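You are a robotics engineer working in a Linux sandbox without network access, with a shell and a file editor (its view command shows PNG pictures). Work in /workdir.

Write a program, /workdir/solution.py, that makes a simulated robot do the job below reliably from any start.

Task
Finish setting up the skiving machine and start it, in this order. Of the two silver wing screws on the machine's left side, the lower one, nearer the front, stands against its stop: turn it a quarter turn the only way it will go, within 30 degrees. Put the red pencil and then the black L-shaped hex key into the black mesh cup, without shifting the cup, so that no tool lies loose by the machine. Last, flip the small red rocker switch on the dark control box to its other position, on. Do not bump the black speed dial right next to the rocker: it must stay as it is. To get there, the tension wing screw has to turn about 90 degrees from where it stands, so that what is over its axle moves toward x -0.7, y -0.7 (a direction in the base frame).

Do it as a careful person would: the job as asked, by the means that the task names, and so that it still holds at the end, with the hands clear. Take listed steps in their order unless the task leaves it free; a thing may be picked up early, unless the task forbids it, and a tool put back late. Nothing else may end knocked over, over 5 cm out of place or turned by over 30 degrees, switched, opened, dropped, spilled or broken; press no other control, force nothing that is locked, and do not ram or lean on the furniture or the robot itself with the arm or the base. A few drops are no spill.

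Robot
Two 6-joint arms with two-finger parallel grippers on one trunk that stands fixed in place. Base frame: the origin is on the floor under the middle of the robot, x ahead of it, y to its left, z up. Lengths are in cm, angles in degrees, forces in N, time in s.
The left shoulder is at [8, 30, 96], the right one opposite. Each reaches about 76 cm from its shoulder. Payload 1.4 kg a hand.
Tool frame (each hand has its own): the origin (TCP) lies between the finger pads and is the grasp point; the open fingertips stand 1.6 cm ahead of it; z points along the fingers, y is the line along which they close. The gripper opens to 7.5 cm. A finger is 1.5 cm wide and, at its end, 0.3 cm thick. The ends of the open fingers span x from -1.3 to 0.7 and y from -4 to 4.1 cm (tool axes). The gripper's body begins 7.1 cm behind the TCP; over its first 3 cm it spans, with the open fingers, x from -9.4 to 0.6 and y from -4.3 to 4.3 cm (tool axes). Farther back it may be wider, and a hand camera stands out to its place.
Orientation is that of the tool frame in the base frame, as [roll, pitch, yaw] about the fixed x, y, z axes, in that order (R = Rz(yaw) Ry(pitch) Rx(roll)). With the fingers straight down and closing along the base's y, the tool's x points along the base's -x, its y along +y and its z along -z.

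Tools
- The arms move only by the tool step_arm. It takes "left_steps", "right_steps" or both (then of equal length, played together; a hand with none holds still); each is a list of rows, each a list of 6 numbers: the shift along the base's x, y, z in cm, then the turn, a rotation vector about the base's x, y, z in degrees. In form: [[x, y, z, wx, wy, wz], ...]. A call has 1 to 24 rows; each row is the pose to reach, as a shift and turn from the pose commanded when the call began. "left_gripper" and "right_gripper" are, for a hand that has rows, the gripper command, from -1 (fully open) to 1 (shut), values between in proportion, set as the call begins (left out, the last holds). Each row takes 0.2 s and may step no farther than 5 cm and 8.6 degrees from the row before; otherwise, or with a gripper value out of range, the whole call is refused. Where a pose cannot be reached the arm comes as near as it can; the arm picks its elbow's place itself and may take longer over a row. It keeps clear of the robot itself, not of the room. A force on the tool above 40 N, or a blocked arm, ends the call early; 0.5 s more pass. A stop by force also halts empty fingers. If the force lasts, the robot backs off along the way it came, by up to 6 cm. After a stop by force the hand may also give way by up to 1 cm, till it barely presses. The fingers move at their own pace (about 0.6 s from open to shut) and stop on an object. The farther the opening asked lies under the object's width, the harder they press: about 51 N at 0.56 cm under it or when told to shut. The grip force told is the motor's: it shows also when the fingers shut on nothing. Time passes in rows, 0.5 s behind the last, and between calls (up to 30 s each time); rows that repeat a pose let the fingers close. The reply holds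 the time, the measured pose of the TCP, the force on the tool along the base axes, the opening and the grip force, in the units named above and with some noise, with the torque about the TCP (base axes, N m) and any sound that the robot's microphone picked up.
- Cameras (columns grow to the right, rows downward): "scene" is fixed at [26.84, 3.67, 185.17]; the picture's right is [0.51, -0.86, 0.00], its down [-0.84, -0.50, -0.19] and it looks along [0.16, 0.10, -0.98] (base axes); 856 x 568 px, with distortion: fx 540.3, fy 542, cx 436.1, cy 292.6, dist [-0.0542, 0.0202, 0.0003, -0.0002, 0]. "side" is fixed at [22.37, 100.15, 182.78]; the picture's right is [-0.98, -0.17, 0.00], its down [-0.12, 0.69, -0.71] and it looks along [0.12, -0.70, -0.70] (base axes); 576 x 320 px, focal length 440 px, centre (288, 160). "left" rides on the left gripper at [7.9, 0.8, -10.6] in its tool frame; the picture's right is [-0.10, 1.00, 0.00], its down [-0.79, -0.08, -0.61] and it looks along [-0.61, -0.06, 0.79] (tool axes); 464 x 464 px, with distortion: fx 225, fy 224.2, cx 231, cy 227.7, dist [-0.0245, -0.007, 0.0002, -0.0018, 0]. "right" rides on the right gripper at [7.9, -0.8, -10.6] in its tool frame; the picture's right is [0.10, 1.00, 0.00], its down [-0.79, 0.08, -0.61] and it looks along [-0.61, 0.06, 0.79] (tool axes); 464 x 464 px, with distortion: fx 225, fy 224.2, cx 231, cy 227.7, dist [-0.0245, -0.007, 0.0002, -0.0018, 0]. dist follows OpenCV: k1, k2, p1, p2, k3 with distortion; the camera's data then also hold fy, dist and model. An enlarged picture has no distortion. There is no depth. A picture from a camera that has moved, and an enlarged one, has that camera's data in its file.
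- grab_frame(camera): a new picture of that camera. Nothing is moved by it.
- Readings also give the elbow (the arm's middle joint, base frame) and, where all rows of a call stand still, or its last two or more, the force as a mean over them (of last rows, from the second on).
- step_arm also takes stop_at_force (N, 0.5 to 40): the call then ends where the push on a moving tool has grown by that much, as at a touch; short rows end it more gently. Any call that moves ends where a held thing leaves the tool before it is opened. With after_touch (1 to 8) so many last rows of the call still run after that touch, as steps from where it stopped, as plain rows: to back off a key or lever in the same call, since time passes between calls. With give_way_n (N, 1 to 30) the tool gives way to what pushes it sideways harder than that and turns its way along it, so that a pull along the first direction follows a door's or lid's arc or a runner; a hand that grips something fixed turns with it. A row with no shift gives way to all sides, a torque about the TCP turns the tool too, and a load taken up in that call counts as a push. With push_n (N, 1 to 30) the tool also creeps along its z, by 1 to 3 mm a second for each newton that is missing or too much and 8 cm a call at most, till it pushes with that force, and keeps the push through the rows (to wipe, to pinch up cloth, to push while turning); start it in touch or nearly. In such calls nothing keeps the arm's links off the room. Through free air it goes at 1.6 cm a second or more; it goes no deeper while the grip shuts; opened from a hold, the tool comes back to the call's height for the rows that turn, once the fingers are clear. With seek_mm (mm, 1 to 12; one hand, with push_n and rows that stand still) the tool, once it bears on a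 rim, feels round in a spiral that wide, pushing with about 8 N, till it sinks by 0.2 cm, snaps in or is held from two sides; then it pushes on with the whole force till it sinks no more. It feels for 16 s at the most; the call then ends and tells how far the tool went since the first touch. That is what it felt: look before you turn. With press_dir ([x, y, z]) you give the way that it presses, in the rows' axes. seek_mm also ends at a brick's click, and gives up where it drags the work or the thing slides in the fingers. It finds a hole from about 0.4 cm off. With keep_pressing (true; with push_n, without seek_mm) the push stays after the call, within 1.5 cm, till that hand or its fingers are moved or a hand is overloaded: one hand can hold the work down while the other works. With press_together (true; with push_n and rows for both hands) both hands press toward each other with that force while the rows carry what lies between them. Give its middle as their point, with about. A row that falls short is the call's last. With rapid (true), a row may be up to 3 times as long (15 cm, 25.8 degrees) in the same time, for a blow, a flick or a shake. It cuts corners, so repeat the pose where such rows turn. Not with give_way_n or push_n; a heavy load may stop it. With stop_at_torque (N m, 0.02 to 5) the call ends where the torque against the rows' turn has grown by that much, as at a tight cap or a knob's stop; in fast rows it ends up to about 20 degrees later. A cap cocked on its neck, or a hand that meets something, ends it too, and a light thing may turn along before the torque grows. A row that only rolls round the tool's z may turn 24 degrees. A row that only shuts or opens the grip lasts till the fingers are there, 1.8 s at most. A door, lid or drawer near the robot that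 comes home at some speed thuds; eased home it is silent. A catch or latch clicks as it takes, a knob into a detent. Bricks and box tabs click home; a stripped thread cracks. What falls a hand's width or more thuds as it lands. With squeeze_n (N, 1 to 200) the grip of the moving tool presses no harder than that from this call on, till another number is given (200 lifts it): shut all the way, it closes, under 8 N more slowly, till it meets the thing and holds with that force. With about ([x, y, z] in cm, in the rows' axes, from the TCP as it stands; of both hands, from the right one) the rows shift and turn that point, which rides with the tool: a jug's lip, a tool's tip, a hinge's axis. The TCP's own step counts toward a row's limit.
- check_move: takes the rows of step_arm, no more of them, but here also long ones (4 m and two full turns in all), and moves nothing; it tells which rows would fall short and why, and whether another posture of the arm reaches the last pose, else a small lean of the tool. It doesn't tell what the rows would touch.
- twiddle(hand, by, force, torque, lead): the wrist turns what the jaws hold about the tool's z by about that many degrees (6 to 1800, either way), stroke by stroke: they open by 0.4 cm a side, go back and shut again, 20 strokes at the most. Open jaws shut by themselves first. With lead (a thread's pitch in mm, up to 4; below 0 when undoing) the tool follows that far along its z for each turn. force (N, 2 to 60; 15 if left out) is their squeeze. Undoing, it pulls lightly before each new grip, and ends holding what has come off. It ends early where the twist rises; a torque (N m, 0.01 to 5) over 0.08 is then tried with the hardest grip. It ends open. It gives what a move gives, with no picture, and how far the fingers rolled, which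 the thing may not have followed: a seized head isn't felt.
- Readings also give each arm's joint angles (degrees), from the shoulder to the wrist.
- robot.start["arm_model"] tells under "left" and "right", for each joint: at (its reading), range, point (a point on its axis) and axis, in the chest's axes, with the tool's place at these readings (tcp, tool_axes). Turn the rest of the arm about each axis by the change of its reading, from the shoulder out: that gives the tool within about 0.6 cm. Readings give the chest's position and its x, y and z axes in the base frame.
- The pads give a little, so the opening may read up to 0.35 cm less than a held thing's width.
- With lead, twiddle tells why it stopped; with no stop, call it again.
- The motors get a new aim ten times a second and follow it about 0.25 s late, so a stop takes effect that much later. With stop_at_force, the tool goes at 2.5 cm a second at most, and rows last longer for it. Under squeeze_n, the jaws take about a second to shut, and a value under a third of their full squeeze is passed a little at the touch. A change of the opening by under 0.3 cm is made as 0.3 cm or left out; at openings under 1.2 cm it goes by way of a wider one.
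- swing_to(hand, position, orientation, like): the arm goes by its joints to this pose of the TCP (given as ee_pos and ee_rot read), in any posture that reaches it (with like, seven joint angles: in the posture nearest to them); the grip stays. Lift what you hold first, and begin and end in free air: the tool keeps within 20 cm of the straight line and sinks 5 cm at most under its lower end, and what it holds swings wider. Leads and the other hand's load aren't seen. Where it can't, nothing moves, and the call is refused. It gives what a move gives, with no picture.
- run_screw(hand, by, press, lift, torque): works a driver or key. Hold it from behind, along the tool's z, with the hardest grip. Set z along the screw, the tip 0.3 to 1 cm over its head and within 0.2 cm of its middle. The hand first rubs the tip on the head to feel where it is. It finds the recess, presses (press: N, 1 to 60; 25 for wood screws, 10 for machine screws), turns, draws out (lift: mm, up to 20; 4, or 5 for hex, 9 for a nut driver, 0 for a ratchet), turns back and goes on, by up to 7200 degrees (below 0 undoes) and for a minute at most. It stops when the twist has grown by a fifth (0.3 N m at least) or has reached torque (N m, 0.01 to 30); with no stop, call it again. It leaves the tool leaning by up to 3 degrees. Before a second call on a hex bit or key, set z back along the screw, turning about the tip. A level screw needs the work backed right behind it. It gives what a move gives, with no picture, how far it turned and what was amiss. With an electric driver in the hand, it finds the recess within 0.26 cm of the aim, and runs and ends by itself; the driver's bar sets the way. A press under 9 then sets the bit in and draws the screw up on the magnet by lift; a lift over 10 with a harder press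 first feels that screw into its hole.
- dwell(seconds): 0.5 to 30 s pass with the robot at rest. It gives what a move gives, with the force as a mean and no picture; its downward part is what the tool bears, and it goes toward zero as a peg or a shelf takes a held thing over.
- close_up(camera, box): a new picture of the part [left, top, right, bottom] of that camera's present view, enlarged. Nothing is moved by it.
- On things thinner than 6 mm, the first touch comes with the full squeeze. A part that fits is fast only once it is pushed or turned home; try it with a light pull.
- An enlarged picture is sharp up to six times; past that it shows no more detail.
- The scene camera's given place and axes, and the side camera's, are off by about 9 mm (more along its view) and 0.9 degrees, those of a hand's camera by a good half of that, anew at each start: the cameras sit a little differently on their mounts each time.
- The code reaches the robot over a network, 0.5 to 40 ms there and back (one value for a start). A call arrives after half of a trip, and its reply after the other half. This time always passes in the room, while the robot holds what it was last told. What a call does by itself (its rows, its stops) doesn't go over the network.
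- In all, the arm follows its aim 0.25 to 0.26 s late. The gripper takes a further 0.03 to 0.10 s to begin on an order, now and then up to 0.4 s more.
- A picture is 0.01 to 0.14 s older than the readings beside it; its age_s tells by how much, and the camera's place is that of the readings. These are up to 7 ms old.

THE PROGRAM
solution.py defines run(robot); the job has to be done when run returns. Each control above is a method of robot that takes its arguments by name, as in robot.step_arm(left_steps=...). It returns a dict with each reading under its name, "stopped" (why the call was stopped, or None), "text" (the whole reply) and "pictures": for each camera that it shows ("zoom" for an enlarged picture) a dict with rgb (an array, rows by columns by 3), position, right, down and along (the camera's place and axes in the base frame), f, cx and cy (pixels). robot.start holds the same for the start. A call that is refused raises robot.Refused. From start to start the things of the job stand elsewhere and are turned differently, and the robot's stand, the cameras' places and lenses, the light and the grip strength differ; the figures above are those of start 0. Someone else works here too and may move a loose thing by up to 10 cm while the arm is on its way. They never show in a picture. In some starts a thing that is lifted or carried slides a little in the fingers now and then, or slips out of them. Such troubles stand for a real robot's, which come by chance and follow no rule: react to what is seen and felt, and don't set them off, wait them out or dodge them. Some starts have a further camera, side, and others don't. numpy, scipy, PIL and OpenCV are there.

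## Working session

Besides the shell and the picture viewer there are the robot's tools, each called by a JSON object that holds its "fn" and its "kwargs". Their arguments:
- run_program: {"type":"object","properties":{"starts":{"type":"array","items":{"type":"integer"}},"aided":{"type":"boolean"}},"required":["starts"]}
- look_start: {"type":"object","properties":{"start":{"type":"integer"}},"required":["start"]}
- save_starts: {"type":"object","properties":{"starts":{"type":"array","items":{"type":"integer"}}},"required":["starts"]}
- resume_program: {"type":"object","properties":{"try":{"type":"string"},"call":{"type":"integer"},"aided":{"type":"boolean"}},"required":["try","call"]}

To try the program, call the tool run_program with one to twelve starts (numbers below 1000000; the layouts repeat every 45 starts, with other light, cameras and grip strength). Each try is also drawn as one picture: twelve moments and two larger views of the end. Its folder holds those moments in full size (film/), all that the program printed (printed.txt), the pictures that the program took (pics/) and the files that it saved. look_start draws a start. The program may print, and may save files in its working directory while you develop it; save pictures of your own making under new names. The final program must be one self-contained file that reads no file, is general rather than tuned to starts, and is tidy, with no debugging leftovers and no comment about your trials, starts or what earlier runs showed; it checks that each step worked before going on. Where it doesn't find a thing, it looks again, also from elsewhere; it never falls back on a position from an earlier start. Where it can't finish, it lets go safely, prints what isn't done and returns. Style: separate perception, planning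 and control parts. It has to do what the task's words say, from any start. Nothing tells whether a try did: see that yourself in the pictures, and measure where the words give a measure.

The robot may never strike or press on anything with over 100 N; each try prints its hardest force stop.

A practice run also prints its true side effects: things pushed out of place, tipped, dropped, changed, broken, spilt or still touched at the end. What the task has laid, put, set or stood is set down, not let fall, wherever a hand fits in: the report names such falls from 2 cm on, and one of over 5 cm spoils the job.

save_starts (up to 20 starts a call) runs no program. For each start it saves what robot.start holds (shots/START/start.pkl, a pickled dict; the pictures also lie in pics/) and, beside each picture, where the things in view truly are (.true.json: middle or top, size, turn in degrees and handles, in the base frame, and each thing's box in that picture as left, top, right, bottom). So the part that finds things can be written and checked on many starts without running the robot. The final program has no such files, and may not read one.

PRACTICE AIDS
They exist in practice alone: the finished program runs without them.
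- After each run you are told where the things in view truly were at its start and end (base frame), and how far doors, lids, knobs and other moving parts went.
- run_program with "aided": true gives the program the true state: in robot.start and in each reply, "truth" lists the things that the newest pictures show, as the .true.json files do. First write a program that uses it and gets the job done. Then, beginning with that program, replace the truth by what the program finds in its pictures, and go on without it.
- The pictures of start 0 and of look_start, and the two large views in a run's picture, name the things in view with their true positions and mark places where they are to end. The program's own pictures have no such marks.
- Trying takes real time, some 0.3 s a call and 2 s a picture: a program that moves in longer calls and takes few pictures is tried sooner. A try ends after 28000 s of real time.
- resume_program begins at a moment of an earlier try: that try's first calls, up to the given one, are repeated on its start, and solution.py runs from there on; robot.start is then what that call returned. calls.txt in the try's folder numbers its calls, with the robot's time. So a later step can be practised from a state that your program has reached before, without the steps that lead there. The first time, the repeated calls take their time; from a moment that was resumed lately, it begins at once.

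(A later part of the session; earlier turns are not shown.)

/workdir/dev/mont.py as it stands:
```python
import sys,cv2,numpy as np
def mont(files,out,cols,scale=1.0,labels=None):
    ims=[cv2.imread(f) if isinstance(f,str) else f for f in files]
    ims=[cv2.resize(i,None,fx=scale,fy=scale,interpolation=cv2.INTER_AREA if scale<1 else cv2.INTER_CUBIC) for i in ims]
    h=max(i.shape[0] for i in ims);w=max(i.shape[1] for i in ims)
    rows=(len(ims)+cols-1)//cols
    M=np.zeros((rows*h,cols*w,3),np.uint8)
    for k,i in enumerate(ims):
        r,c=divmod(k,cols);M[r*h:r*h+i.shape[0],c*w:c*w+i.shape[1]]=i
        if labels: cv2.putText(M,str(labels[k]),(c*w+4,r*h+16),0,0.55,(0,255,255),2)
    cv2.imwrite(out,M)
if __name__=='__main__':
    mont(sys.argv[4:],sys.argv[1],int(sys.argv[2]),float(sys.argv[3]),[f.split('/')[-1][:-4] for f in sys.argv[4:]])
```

```bash
cd /workdir; cat src/c_planning.py src/d_control.py src/e_job.py
```

```text
# =============================================================================
# Planning
# =============================================================================

Block = namedtuple("Block", "pose half rounding")


def box(frame, x0, x1, y0, y1, z0, z1):
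    low, high = np.array([x0, y0, z0]), np.array([x1, y1, z1])
    return Block(frame @ shift((low + high) / 2), (high - low) / 2, 0.0)


def rod(frame, start, end, radius):
    start, end = np.asarray(start, float), np.asarray(end, float)
    way = end - start
    dip = -np.degrees(np.arctan2(way[2], length(way[:2])))
    return Block(frame @ shift((start + end) / 2) @ attitude(heading(way), dip, 0), length(way) / 2 * Z, radius)


def robot_blocks():
    base = np.eye(4)
    return [box(base, -12, 15, -42, 42, 60, 90), box(base, -9, 5, -5, 5, 60, 200),
            rod(base, (6, 30, 88), (6, 30, 97), 6), rod(base, (6, -30, 88), (6, -30, 97), 6)]


def arm_blocks(kinematics, joints):
    corners = [origin(link) for link in kinematics.links(joints)]
    return [rod(np.eye(4), start, end, radius) for start, end, radius in zip(corners, corners[1:], (6, 9, 11))]


def machine_blocks(machine):
    """The machine, and the space around it that the hands keep out of."""
    body = [(-12.7, 24, -46, -4.7, -5.3, 5.2), (-9, 24, -46, -4.7, 0, 7.7), (-14.3, -4, -18, -4.1, 3.7, 6),
            (-17.5, -12, -32, -7, -5.3, 2.2), (-8.8, -6, -4.7, -1.7, 3.9, 6), (-0.5, 0.8, -4.7, -1.8, -0.9, 6.7),
            (4.5, 7.5, -4.7, -1.5, 1.7, 5.7), (-16, 3, -5, 0, -5.3, -4.3), (-7.5, 12, -24, -10, 4, 25),
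            (-14, -3, -11, -6.5, 18, 23)]
    rods = [((-8.3, -2.5, 4.8), (-14.3, -2.7, 0), 0.8), ((-14.8, -2.7, -0.3), (-15.2, -2.7, -0.5), 1.4),
            ((-12.5, -2.7, -3.2), (-14.8, -2.7, -3.2), 1.3)]
    around = [(1.5, 10, 10, 52, -5.3, -2.6), (10, 22, 10, 36, -5.3, 9), (6, 22, 38, 54, -5.3, 23),
              (-20, 22, 54, 90, -5.3, 27), (22, 60, -100, 100, -5.3, 120), (-32, 22, -100, -60, -5.3, 14)]
    return [box(machine, *sides) for sides in body + around] + [rod(machine, *ends) for ends in rods]


class Space:
    """Where one arm, with its hand and what that holds, is clear of a set of blocks."""

    def __init__(self, kinematics, hand_balls, blocks):
        self.kinematics, self.hand_balls, self.blocks = kinematics, hand_balls, blocks

    def clearance(self, joints):
        centres, radii = self.kinematics.balls(joints, self.hand_balls)
        gaps = [(length(np.maximum(np.abs(transform(inverse(pose), centres)) - half, 0)) - radii).min(axis=-1) - rounding
                for pose, half, rounding in self.blocks]
        return np.min(gaps, axis=0)

    def rate(self, poses):
        """The joint angles, the joint slack and the clearance of each of a stack of tool poses."""
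        joints = self.kinematics.joints(poses)
        slack = self.kinematics.slack(joints)
        clearance = np.full(slack.shape, -np.inf)
        clearance[slack > 0] = self.clearance(joints[slack > 0])
        return joints, slack, clearance

    def route(self, start, goal, margin):
        """Joint waypoints from start to goal; near its ends the way may be as tight as they are."""
        ends = np.array([start, goal])
        room_at_ends = self.clearance(ends) - 0.2

        def is_free(joints):
            eased = room_at_ends + 0.08 * np.maximum(np.abs(joints[:, None] - ends).max(axis=-1) - 3, 0)
            return self.clearance(joints) >= np.minimum(margin, eased.min(axis=1))

        def connects(a, b):
            return is_free(np.linspace(a, b, int(np.abs(a - b).max() / 2) + 2)).all()

        if connects(start, goal):
            return [goal]
        stops = start + RANDOM.random((900, 1)) * (goal - start)
        stops += RANDOM.normal(size=(900, 6)) * RANDOM.uniform(5, 40, (900, 1))
        stops = stops[self.kinematics.slack(stops) > 3]
        stops = stops[is_free(stops)]
        from_start, to_goal = [], []
        for stop in stops[np.argsort(length(stops - start) + length(stops - goal))][:250]:
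            first, second = connects(start, stop), connects(stop, goal)
            if first and second:
                return [stop, goal]
            from_start += [stop] * bool(first)
            to_goal += [stop] * bool(second)
        for a, b in itertools.product(from_start[:15], to_goal[:15]):
            if connects(a, b):
                return [a, b, goal]
        return None


def plan_view(space, now, target, azimuth, dip, distance, margin, leeway=25):
    """Joint angles from which the hand camera sees target, from near the wished direction."""
    count = 4000
    off = RANDOM.normal(size=(count, 3)) * RANDOM.random((count, 1))
    dips = dip + leeway * off[:, 1]
    sight = (turn(Z, azimuth) @ turn(Y, 90 + dips) @ turn(X, leeway * off[:, 0])
             @ turn(Z, RANDOM.uniform(-180, 180, count)))
    camera = target - sight[:, :3, 2] * distance * np.exp(0.2 * off[:, 2:])
    poses = shift(camera) @ sight @ turn(Y, 15) @ shift(-space.kinematics.camera)
    joints, slack, clearance = space.rate(poses)
    cost = length(off) + length(joints - now) / 500 + np.maximum(12 - slack, 0) / 30
    cost[(slack < 3) | (clearance < margin)] = np.inf
    return joints[np.argmin(cost)] if np.isfinite(cost.min()) else None


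Stroke = namedtuple("Stroke", "azimuth low high")


def pinch_pose(machine, azimuth, tilt, back=0.0):
    """The fingertips astride the screw's collar, turned by tilt about its axle; back draws them off."""
    return (machine @ shift(COLLAR) @ turn(Y, tilt) @ attitude(azimuth, 0, -90)
            @ shift((-0.4, 0, -1.1 - back)))


def plan_stroke(space, machine):
    """The widest turn about the screw's axle that the hand can make, or None."""
    tilts = np.arange(5, 66)
    for margin, least in ((1.2, 30), (0.8, 12), (0.5, 10), (0.3, 6)):
        strokes = []
        for azimuth in range(-42, -21):
            _, slack, clearance = space.rate(pinch_pose(machine, azimuth, tilts))
            usable = np.concatenate([[0], (slack > 0.5) & (clearance > margin), [0]])
            bounds = np.flatnonzero(np.diff(usable)).reshape(-1, 2)
            strokes += [Stroke(azimuth, tilts[first], tilts[last - 1]) for first, last in bounds]
        widest = max(strokes, key=lambda stroke: stroke.high - stroke.low, default=None)
        if widest and widest.high - widest.low >= least:
            return widest
    return None


# =============================================================================
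# Control
# =============================================================================

class Arm:
    """Moves one arm and works its gripper and camera. All poses are true ones, as far as calibrated."""

    FULL_OPENING = 7.5

    def __init__(self, robot, hand, readings):
        self.robot, self.hand, self.readings = robot, hand, readings
        self.kinematics = Kinematics(hand)
        self.command = self.motor_pose
        self.lens = Picture.of(robot.grab_frame(camera=hand)["pictures"][hand])
        self.lens.pose = self.mount = inverse(self.motor_pose) @ self.lens.pose
        self.load = np.empty((0, 4))

    def reading(self, name):
        return np.array(self.readings[f"{self.hand}_{name}"], float)

    @property
    def motor_pose(self):
        pose = shift(self.reading("ee_pos"))
        pose[:3, :3] = Rotation.from_euler("xyz", self.reading("ee_rot"), degrees=True).as_matrix()
        return pose

    @property
    def joints(self):
        return self.kinematics.joints(self.motor_pose) + self.kinematics.offsets

    @property
    def pose(self):
        return self.kinematics.tool(self.joints)

    @property
    def aim(self):
        """The commanded pose, which the tool trails."""
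        return self.kinematics.offset(self.command, self.kinematics.offsets)

    @property
    def camera(self):
        return self.pose @ self.mount

    @property
    def opening(self):
        return float(self.reading("grip_width"))

    def hand_balls(self, opening=None):
        return np.vstack([self.kinematics.hand_balls(self.opening if opening is None else opening), self.load])

    def play(self, joints, step, opening=None, rest=1, **options):
        """Commands a densely sampled way, in rows at most step apart. Returns False if it was stopped.

        Each call starts and ends gently, since the soft joints overshoot a sudden halt.
        """
        if opening is not None:
            options[f"{self.hand}_gripper"] = float(np.clip(1 - 2 * opening / self.FULL_OPENING, -1, 1))
        way = self.kinematics.tool(joints - self.kinematics.offsets)
        steps = np.maximum(pose_distance(way[:-1], way[1:]), np.abs(np.diff(joints, axis=0)).max(axis=1) / 2)
        travelled = np.concatenate([[0], np.cumsum(steps)])
        legs = int(travelled[-1] / (13 * step)) + 1
        count = int(np.pi / 2 * travelled[-1] / legs / step) + 1
        eased = (1 - np.cos(np.pi * np.minimum(np.arange(1, count + rest + 1) / count, 1))) / 2
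        for leg in range(legs):
            poses = way[np.searchsorted(travelled, (leg + eased) / legs * travelled[-1] - 1e-9)]
            rows = np.hstack([origin(poses) - origin(self.command), rotation_vector(poses @ inverse(self.command))])
            self.readings.update(self.robot.step_arm(**{f"{self.hand}_steps": rows.tolist()}, **options))
            if self.readings["stopped"]:
                self.command = way[np.argmin(pose_distance(way, self.motor_pose))]
                return False
            self.command = poses[-1]
        return True

    def follow(self, poses, step=1.5, **options):
        """Moves the aim through poses, on straight lines."""
        fractions = np.linspace(0, 1, 150)
        way = np.concatenate([between(a, b, fractions) for a, b in zip([self.aim, *poses], poses)])
        return self.play(self.kinematics.joints(way), step, **options)

    def swing(self, goal, step=4.0, **options):
        """Moves the aim on a straight line in joint space."""
        return self.play(np.linspace(self.kinematics.joints(self.aim), goal, 1500), step, **options)

    def grip(self, opening, **options):
        self.follow([self.aim], opening=opening, rest=5, **options)
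        return self.opening

    def settle(self, goal, tolerance=0.15, tries=5):
        """Leads the soft joints until the tool really stands at goal."""
        wanted = self.kinematics.joints(goal)
        for _ in range(tries):
            if length(origin(self.pose) - origin(goal)) < tolerance:
                break
            if not self.swing(self.kinematics.joints(self.aim) + wanted - self.joints, step=1.0):
                return False
        return True

    def look(self, target=None, radius=None, hide_fingers=True):
        """A picture from the hand camera: all of its view, or what lies within radius of target."""
        size = self.lens.size
        corners = [0, 0, size, size]
        if target is not None:
            centre, depth = self.lens.project(transform(self.lens.pose @ inverse(self.camera), target))
            half = np.clip(radius * self.lens.focal / max(depth, 1), size / 14, size / 2)
            centre = np.clip(centre, half, size - half)
            corners = [int(round(value)) for value in (*(centre - half), *(centre + half))]
        picture = Picture.of(self.robot.close_up(camera=self.hand, box=corners)["pictures"]["zoom"])
        picture.pose = self.camera
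        if hide_fingers:
            hide_gripper(picture, self.pose, self.opening)
        return picture


# =============================================================================
# The job
# =============================================================================

class Job:
    """The steps of the job, and what has been seen so far."""

    PARKED = np.array([-20.0, -10, 68, 78, 90, 0])
    LOOKOUT = np.array([0.0, 12, 46, 78, 90, 0])
    # Views of the machine: target, azimuth (both in its frame), dip, distance and radius.
    LEFT_VIEWS = (((-4, -14, 5), -25, 35, 45, 28), ((-4, -4, 2), -45, 30, 30, 17))
    RIGHT_VIEWS = (((-6, -20, 5), 25, 35, 65, 28), ((-8, -20, 3), 10, 45, 35, 24), ((-8, -20, 5), 45, 25, 45, 26))

    def __init__(self, robot):
        readings = dict(robot.start)
        self.left, self.right = self.arms = [Arm(robot, hand, readings) for hand in ("left", "right")]
        self.calibration = None

    # --- Getting about ---

    @property
    def machine(self):
        return self.calibration.machine

    def space(self, arm, blocks=None, opening=None):
        """The room that an arm has; without blocks given, it keeps above all that may stand on the bench."""
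        other = self.right if arm is self.left else self.left
        fixed = robot_blocks() + arm_blocks(other.kinematics, other.joints) + machine_blocks(self.machine)
        fixed.append(box(np.eye(4), -100, 150, -150, 150, 60, BENCH))
        if blocks is None:
            blocks = [box(self.machine, -100, -20, -100, 5, -AXLE_HEIGHT, 4.7)]
        return Space(arm.kinematics, arm.hand_balls(opening), fixed + blocks)

    def travel(self, arm, joints, space=None, margin=2.5):
        """Takes an arm to joint angles on a free way. Returns False if there is none, or it was stopped."""
        for other in self.arms:
            if other is not arm:
                self.park(other)
        route = None if joints is None else (space or self.space(arm)).route(arm.joints, joints, margin)
        return route is not None and all(arm.swing(waypoint) for waypoint in route)

    def park(self, arm):
        if np.abs(arm.joints - self.PARKED).max() > 12:
            route = self.space(arm).route(arm.joints, self.PARKED, 2.5)
            if route is None or not all(arm.swing(waypoint) for waypoint in route):
                raise Failure(f"the {arm.hand} arm cannot get clear")

    def face(self, arm, target, azimuth, dip, distance, margin=3):
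        """Points an arm's camera at target."""
        if azimuth is None:
            azimuth = heading(target - arm.kinematics.base)
        return self.travel(arm, plan_view(self.space(arm), arm.joints, target, azimuth, dip, distance, margin))

    # --- Finding the machine, and calibrating the arms on it ---

    def get_ready(self):
        for arm in self.arms:
            arm.follow([shift(7 * Z) @ arm.aim], step=3, opening=arm.FULL_OPENING)
            arm.swing(self.PARKED)
        self.find_machine()
        self.calibrate(self.left, self.LEFT_VIEWS)

    def find_machine(self):
        arm = self.left
        for yaw in (-20, 30, -50, 5, 55, -35, 18):
            arm.swing(np.array([yaw, *self.LOOKOUT[1:]]))
            fit = search_machine([arm.look(), arm.look(transform(arm.pose, (-3, 0, 50)), 35)])
            if fit:
                level = shift([*origin(fit.pose)[:2], BENCH + AXLE_HEIGHT]) @ turn(Z, heading(fit.pose[:3, 0]))
                self.calibration = Calibration(self.arms, level)
                self.calibration.add(arm, fit)
                return
        raise Failure("the machine is nowhere to be seen")

    def sight_fingers(self, arm):
        picture = arm.look(transform(arm.pose, -1.5 * Z), 7.5, hide_fingers=False)
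        fit = refind([(picture, finger_edges(arm.opening))], arm.pose, (0.45, 0.3))
        if fit.share > 0.5:
            self.calibration.add(arm, fit, of_fingers=True)

    def sight_machine(self, arm, target, radius, doubt):
        """The machine's pose as the arm's camera sees it from where it is, or None."""
        views = [(picture, MACHINE_EDGES) for picture in (arm.look(target, radius), arm.look())]
        for scale in (1, 2):
            fit = refind(views, self.machine, scale * np.array(doubt))
            if is_sound(fit, 100, 0.47):
                self.calibration.add(arm, fit)
                return fit.pose
        return None

    def calibrate(self, arm, views):
        """Sights the machine from each of the views; where that fails, from beside them."""
        sightings = 0
        for aside, (target, azimuth, dip, distance, radius) in itertools.product((0, -15, 15), views):
            target = transform(self.machine, target)
            if self.face(arm, target, heading(self.machine[:3, 0]) + azimuth + aside, dip, distance, margin=5):
                self.sight_fingers(arm)
                sightings += self.sight_machine(arm, target, radius, (1.0, 2.5)) is not None
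            if sightings == len(views):
                return
        raise Failure(f"the {arm.hand} hand's camera does not make out the machine")
```

```bash
cd /workdir; for f in harness e8 e5 lib t10; do echo "#### $f"; cat dev/$f.py; done; ls; ls runs 2>/dev/null | tail -50
```

```text
#### harness


import pickle,sys,time
LOG=[]; TRUTH={}
np.set_printoptions(precision=2,suppress=True,linewidth=200)
class Spy:
    "records everything"
    def __init__(s,robot):
        s.r=robot; s.start=robot.start; s.Refused=robot.Refused; s.tag=''; s.last=None; s.note(robot.start)
    def note(s,r):
        for t in r.get('truth') or []: TRUTH[t['name']]=t
    def __getattr__(s,name):
        f=getattr(s.r,name)
        def g(**kw):
            r=f(**kw); fr=sys._getframe(1); st=[]
            while fr and fr.f_code.co_name!='run': st.append(fr.f_code.co_name); fr=fr.f_back
            e=dict(kind=name,tag=s.tag,kw=kw,r={k:v for k,v in r.items() if k!='pictures'},stack=st[::-1])
            if r.get('pictures'): e['pic']=list(r['pictures'].values())[0]; e['read']=s.last; s.note(r)
            else: s.last=e['r']
            LOG.append(e); return r
        return g
_look=Arm.look
def look(self,*a,**k):
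    p=_look(self,*a,**k); LOG[-1].update(camera=self.camera,tool=self.pose,clear=np.packbits(p.clear),opening=self.opening); return p
Arm.look=look
def true_machine():
    w=TRUTH['tension wing screw']; a=w['axis']; yaw=np.degrees(np.arctan2(a[1],a[0]))+90
    return shift(w['pivot'])@turn(Z,round(yaw))
def run(robot):
    try: main(Spy(robot))
    finally: pickle.dump(LOG,open('log.pkl','wb'))
#### e8
def main(robot):
    J=Job(robot); J.get_ready(); M=true_machine(); LOG.append(dict(kind='M',M=M,tag='M'))
    def rep(A): print(A.hand,A.kinematics.offsets.round(1),six_values(inverse(M)@J.machine).round(2)[[0,1,2,5]],len(J.calibration.sightings))
    rep(J.left); J.calibrate(J.right,J.RIGHT_VIEWS); rep(J.right); rep(J.left)
    def shot(tag,A,*a): robot.tag=tag; A.look(*a); robot.tag=''
    for k,(A,x,y,dip,d) in enumerate(((J.right,50,-15,55,42),(J.right,30,-10,75,32),(J.right,32,-35,70,32),(J.left,30,10,75,32),(J.left,30,35,70,32),(J.left,50,15,55,42))):
        X=np.array([x,y,BENCH])
        if J.face(A,X,None,dip,d): shot(f't{k}',A)
        else: print('no view',k)
    for n in ('pencil','hex key','pen pot'):
        X=np.array(TRUTH[n]['centre']); A=J.left if X[1]>0 else J.right
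        for k,(dip,d,r) in enumerate(((70,28,13),(55,20,10))):
            if J.face(A,X,None,dip,d): shot(f'{n[:3].strip()+n[-1]}{k}',A,X,r)
            else: print('no view',n,k)
#### e5
def main(robot):
    global RANDOM; RANDOM=np.random.default_rng(int(robot.start['pictures']['scene']['rgb'].sum()))
    D=Dev(robot);L=D.L
    D.calibrate(L,LEFT_VIEWS); D.shot('axial0',L,origin(D.cal.machine),2.5)
    L.grip(4.6); M=D.cal.machine
    S=plan_stroke(D.space(L),M); print(S)
    def P(pe,back=0): return pinch_pose(M,S.azimuth,pe,back)
    mid=(S.low+S.high)/2
    D.go(L,L.kinematics.joints(P(mid,4)))
    M=D.sight(L,'pre',transform(M,(-2,-2,1)),8,(.4,.8)).pose; S=plan_stroke(D.space(L,M),M); print(S)
    L.follow([P(mid,1.5)]);f=D.sight(L,'at',transform(M,(-2,-2,1)),8,(.3,.6)); M=f.pose;S=plan_stroke(D.space(L,M),M); print(S)
    L.follow([P(mid)],step=1)
    n=int(np.ceil(90/(S.high-S.low-1)));lo=S.high-90/n-1;cur=mid
    for k in range(n):
        L.follow([P(pe) for pe in np.linspace(cur,S.high,8)[1:]],step=2.5)
        a=D.now(L,f'o{k}'); e=origin(inverse(P(S.high))@L.pose).round(1)
        L.grip(0,squeeze_n=15); L.grip(0); b=D.now(L,f'g{k}'); w=L.opening
        L.follow([P(pe) for pe in np.linspace(S.high,lo,8)[1:]],step=1.5); c=D.now(L,f's{k}')
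        print(k,a,b,c,'w',w,L.opening,e,'F',L.reading('force'),L.readings['stopped']); cur=lo
        L.grip(4.6)
    L.follow([P(lo,5)]); L.grip(7.5)
    X=origin(D.cal.machine); D.view(L,X,D.yaw-85,15,18); D.shot('axial1w',L,X,8);D.shot('axial1wf',L); D.shot('axial1',L,X,2.5); print(D.now(L,'end'))
    D.go(L,np.array([-10,-10,68,78,90,0.]));R=D.R
    for k,(X,az,dip,d,r) in enumerate((((-6,-20,3),20,35,45,28),((-12,-12,0),0,40,32,18),((-12,-25,0),50,35,35,22),((-8,-16,3),-10,20,38,24))):
        X=transform(D.cal.machine,X)
        if D.view(R,X,D.yaw+az,dip,d,margin=5): D.shot(f'r{k}',R,X,r); D.shot(f'r{k}f',R); D.fingers(R,f'fr{k}')
    X=transform(D.cal.machine,(-22,-49,0))
    for k in range(2):
        if D.view(R,X,heading(X-R.kinematics.base)+k*30,45,28-8*k): D.shot(f'b{k}',R,X,12); D.shot(f'bf{k}',R)
#### lib
import sys,pickle,glob,time; sys.path.insert(0,'/workdir/dev')
from mont import mont
_src=''.join(open(f).read() for f in sorted(glob.glob('/workdir/src/*.py')))
exec(compile(_src,'lib_src','exec'))
np.set_printoptions(precision=2,suppress=True,linewidth=200)
def load(run): return pickle.load(open((glob.glob(f'/workdir/runs/{run}/log.pkl') or glob.glob(f'/workdir/runs/{run}*/log.pkl'))[0],'rb'))
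def shots(run):
    L=load(run); return {e['tag']:e for e in L if 'pic' in e and e['tag']}
def bgr(p,gain=1.0):
    rgb=p.rgb if hasattr(p,'rgb') else p['rgb']
    return (255*(rgb[...,::-1]/255.)**(1/gain)).astype(np.uint8)
def draw(p,E,pose,scale=2,gain=1.3,labels=None,col=(0,255,0),im=None):
    if im is None: im=cv2.resize(bgr(p,gain),None,fx=scale,fy=scale,interpolation=cv2.INTER_CUBIC)
    uv,z=p.project(transform(pose,E)); uv=(uv+.5)*scale-.5
    for i,(e,d) in enumerate(zip(uv,z)):
        if d.min()<2 or np.abs(e).max()>5000: continue
        cv2.line(im,*[tuple(np.int32(x*16)) for x in e],col,1,cv2.LINE_AA,4)
        if labels is not None: cv2.putText(im,str(labels[i]),tuple(np.int32(e.mean(0))),0,.36,(0,0,255),1)
    return im
def read_pose(r,hand):
    M=shift(r[hand+'_ee_pos']); M[:3,:3]=Rotation.from_euler('xyz',r[hand+'_ee_rot'],degrees=True).as_matrix(); return M
def hull_hide(p,e):
    hand=e['kw']['camera']; tool=read_pose(e['read'],hand); h=e['read'][hand+'_grip_width']/2
    for s in (1,-1):
        p.hide(transform(tool,[(x,s*(h+y),z) for x,y,z in ((1.2,-.4,2.2),(1.2,.8,2.2),(-9.5,-.6,-5),(1,-.4,-6),(1,3,-5),(-9.5,3,-5),(1,3,-8))]))
    p.hide(transform(tool,[(x,y,z) for x in (1.2,-9) for y in (-4.8,4.8) for z in (-5.3,-12)]))
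def getpic(e):
    p=Picture.of(e['pic']); hull_hide(p,e); return p
RUNS=['008_start8']+[f'009_start{s}' for s in (0,22,1,5,13,31,20,11)]
def runM(run): return [e for e in load(run) if e['kind']=='M'][0]['M']
if __name__=='__main__':
    P=shots(sys.argv[1]); tags=sys.argv[4:] or list(P)
    mont([bgr(P[t]['pic']) for t in tags],'/workdir/v/a.png',int(sys.argv[2]),float(sys.argv[3]),tags)
def logpic(e):
    p=Picture.of(e['pic']); p.pose=e['camera']; p.clear=np.unpackbits(e['clear'])[:p.size**2].reshape(p.size,p.size).copy(); return p
def thing(e,name):
    t=[t for t in e['r'].get('truth') or [] if t['name']==name]; return t[0] if t else None
#### t10
from lib import *
what=sys.argv[1]; rows=[]
for s in (13,22,8,5,19,25):
    run=f'014_start{s}'; P=shots(run); M=runM(run); print(s,end=': ')
    L=load(run); T={}
    for e in L:
        if 'r' not in e: continue
        for t in e['r'].get('truth') or []:
            if 'pic' in e or t['name'] not in T: T[t['name']]=t
        if 'pic' not in e or not e['tag']: continue
        p=logpic(e); t0=time.time()
        if what in('cup','box'):
            f=(find_cup if what=='cup' else find_box)(p); X=np.array(T['pen pot']['centre'])-4.9*Z if what=='cup' else transform(M,(-22.7,-47.3,-5.3))
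            res=f and (f.pose,f'{f.found}/{f.share:.2f}')
            vis=p.shows(p.project(X+(9.8 if what=='cup' else 5)*Z)[0])
        else:
            tool=PENCIL if what=='pencil' else KEY; f=find_tool(p,tool); X=np.array(T[tool.name]['centre']); res=f and (f[0]@shift((0,0,0) if what=='pencil' else (.1,1.55,0)),f'{f[1]:.2f}')
            vis=p.shows(p.project(X)[0])
        if not res: print('V-' if vis else '-',end=' '); continue
        d=length(origin(res[0])-X); rows.append((vis,d<3,res[1],time.time()-t0))
        print(('V' if vis else '')+(f'[{res[1]} {d:.1f}]' if d<3 else f'x{res[1]}'),end=' ')
    print(flush=True)
print('time',np.max([r[3] for r in rows]))
__pycache__
dev
mk.sh
pics
runs
shots
solution.py
src
start0
v
003_start0
003_start1
003_start8
004_start4
005_start4
006_start0
007_start4
008_start8
009_start0
009_start1
009_start11
009_start13
009_start20
009_start22
009_start31
009_start5
010_start8
011_start13
011_start16
011_start22
011_start39
012_start13
013_start0
013_start1
013_start14
013_start7
014_start13
014_start19
014_start22
014_start25
014_start5
014_start8
```

View /workdir/start0/pics/000_scene.png

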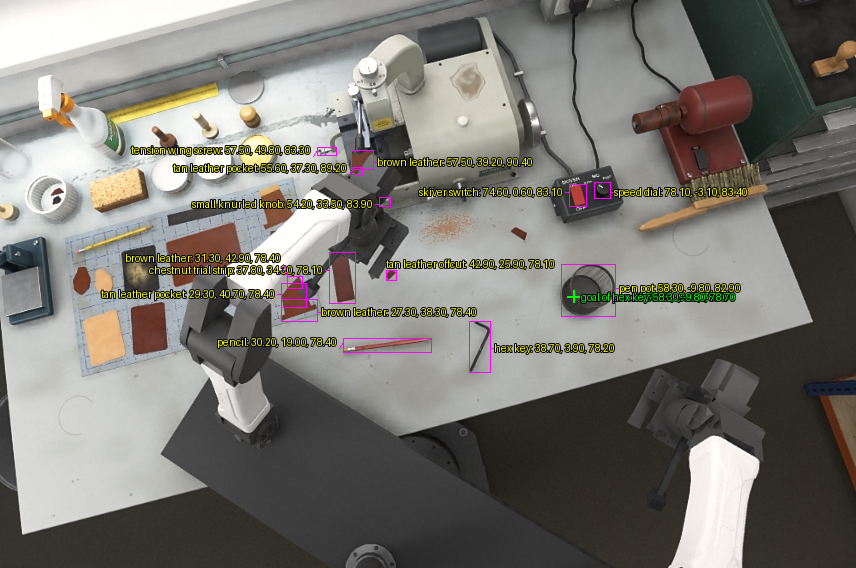

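```bash
cd /workdir; python3 dev/lib.py 014_start22 4 0.8; cat dev/t11.py; cat shots/8/pics/*scene.true.json | head -c 5000
```

```text
from lib import *
def model(p,pose,v):
    R,h0,ri,hi,rb,hb,rw=v
    rim=np.vstack([circle(R,h0),circle(R-.03,9.8)]); base=np.vstack([circle(rb,0),circle(rb,hb)])
    w=outline(p,pose,np.vstack([circle(rw,1.0),circle(rw,9)])); w=w[length(w[:,1]-w[:,0])>5]
    return np.vstack([outline(p,pose,rim),outline(p,pose,base),closed(circle(ri,hi)[::-1]),w])
v=np.array([4,9.45,3.62,9.6,3.9,.6,3.85]); D=[]
for s in (13,22,8,5,19,25):
    P=shots(f'014_start{s}')
    for t in ('pent0','pent1'):
        if (s,t)==(25,'pent1'): continue
        p=logpic(P[t]); pose=find_cup(p).pose; d=length(origin(p.pose)-transform(pose,9*Z)); q=p.reduced(11*d/p.focal)
        f=fit_edges([(q,model(q,pose,v))],pose,pose,(2,3),(6,5,4,3,2,2)); D.append([q,f.pose,pose])
def ev(v,keep=False):
    o=[]
    for d in D:
        f=fit_edges([(d[0],model(d[0],d[1],v))],d[1],d[2],(2,3),(3,2,2)); off=measure_edges(d[0],model(d[0],d[1],v),f.pose,2)[2]
        o.append(np.nansum(np.exp(-off**2/.5))/len(off))
        if keep: d[1]=f.pose; print(round(f.share,2),np.degrees(f.pose[:2,2]).round(1),round(f.pose[2,3],1),end='; ')
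    return np.mean(o)
best=ev(v,True)
for step in (.1,.1,.05,.05,.03):
    for i in range(1,len(v)):
        for sg in (1,-1):
            w=v.copy(); w[i]+=sg*step; e=ev(w)
            if e>best: best,v=e,w; break
    print(best,v)
ev(v,True)
mont([cv2.resize(draw(d[0],model(d[0],d[1],v),d[1],2),(380,380)) for d in D[:8]],'/workdir/v/a.png',4)
{"time_s": 0.0, "things": [{"name": "tension wing screw", "centre": [75.9, 9.5, 83.3], "handles": [[75.9, 10.7, 83.3]], "moves": "turns", "axis": [0.0, -1.0, 0.0], "pivot": [75.9, 10.0, 83.3], "now": -180.0, "shut_open": [-180.0, 180.0], "box": [248, 512, 269, 541]}, {"name": "pencil", "centre": [44.4, -12.9, 78.4], "size": [17.2, 0.8, 0.8], "yaw": -19.0, "tilt": 0, "foot_top_z": [78.0, 78.8], "box": [347, 378, 465, 397]}, {"name": "pen pot", "centre": [44.4, -35.7, 82.9], "size": [8.0, 8.0, 9.8], "yaw": 41.0, "tilt": 0, "foot_top_z": [78.0, 87.8], "box": [306, 280, 358, 350]}, {"name": "hex key", "centre": [22.4, -19.7, 78.2], "size": [9.5, 3.6, 0.5], "yaw": -44.0, "tilt": 0, "foot_top_z": [78.0, 78.5], "handles": [[20.7, -20.1, 78.2]], "box": [463, 334, 519, 345]}, {"name": "skiver switch", "centre": [53.2, -37.3, 83.1], "handles": [[54.4, -37.3, 83.7]], "moves": "turns", "axis": [0.0, -1.0, 0.0], "pivot": [53.2, -37.3, 82.9], "now": 9.0, "shut_open": [9.0, -9.0], "box": [267, 316, 295, 326]}, {"name": "speed dial", "centre": [53.0, -42.4, 83.4], "handles": [[53.0, -42.4, 83.5]], "moves": "turns", "axis": [0.0, 0.0, -1.0], "pivot": [53.0, -42.4, 83.5], "now": -45.0, "shut_open": [-45.0, 45.0], "box": [268, 304, 278, 317]}, {"name": "brown leather", "centre": [46.4, 22.8, 78.4], "moves": "turns", "axis": [0.07, -1.0, 0.0], "pivot": [47.8, 22.9, 78.4], "now": -0.0, "shut_open": [0.0, 80.0], "box": [559, 499, 625, 542]}, {"name": "tan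 leather pocket", "centre": [49.5, 23.0, 78.4], "size": [5.3, 3.4, 0.1], "yaw": -86.0, "tilt": 0, "foot_top_z": [78.3, 78.4], "box": [540, 515, 601, 555]}, {"name": "brown leather", "centre": [52.5, 23.2, 78.4], "moves": "turns", "axis": [0.07, -1.0, 0.0], "pivot": [51.2, 23.1, 78.4], "now": -0.0, "shut_open": [0.0, 80.0], "box": [524, 530, 577, 567]}, {"name": "brown leather", "centre": [56.5, 23.9, 78.4], "moves": "turns", "axis": [-0.12, -0.99, 0.0], "pivot": [57.8, 23.7, 78.4], "now": -0.0, "shut_open": [0.0, 80.0], "box": [496, 541, 561, 593]}, {"name": "chestnut leather pocket", "centre": [59.5, 23.5, 78.4], "size": [5.3, 3.4, 0.1], "yaw": -97.0, "tilt": 0, "foot_top_z": [78.3, 78.4], "box": [467, 557, 529, 593]}, {"name": "chestnut trial strip", "centre": [51.0, 12.5, 78.1], "size": [3.6, 11.0, 0.1], "yaw": -94.0, "tilt": 0, "foot_top_z": [78.0, 78.1], "box": [438, 469, 536, 517]}, {"name": "brown leather", "centre": [62.5, 23.1, 78.4], "moves": "turns", "axis": [-0.12, -0.99, 0.0], "pivot": [61.2, 23.3, 78.4], "now": -0.0, "shut_open": [0.0, 80.0], "box": [444, 571, 485, 593]}, {"name": "gridded work mat", "centre": [59.5, 43.5, 78.1], "size": [50.8, 30.5, 0.3], "yaw": -90.0, "tilt": 0, "foot_top_z": [78.0, 78.3], "box": [374, 492, 718, 593]}, {"name": "chestnut leather offcut", "centre": [55.0, -31.8, 78.1], "size": [3.5, 1.6, 0.2], "yaw": -142.0, "tilt": 0, "foot_top_z": [78.0, 78.2], "box": [279, 358, 296, 368]}, {"name": "tan back panel", "centre": [62.8, 39.5, 78.4], "size": [15.2, 10.2, 0.1], "yaw": -88.0, "tilt": 0, "foot_top_z": [78.3, 78.4]}]}
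```

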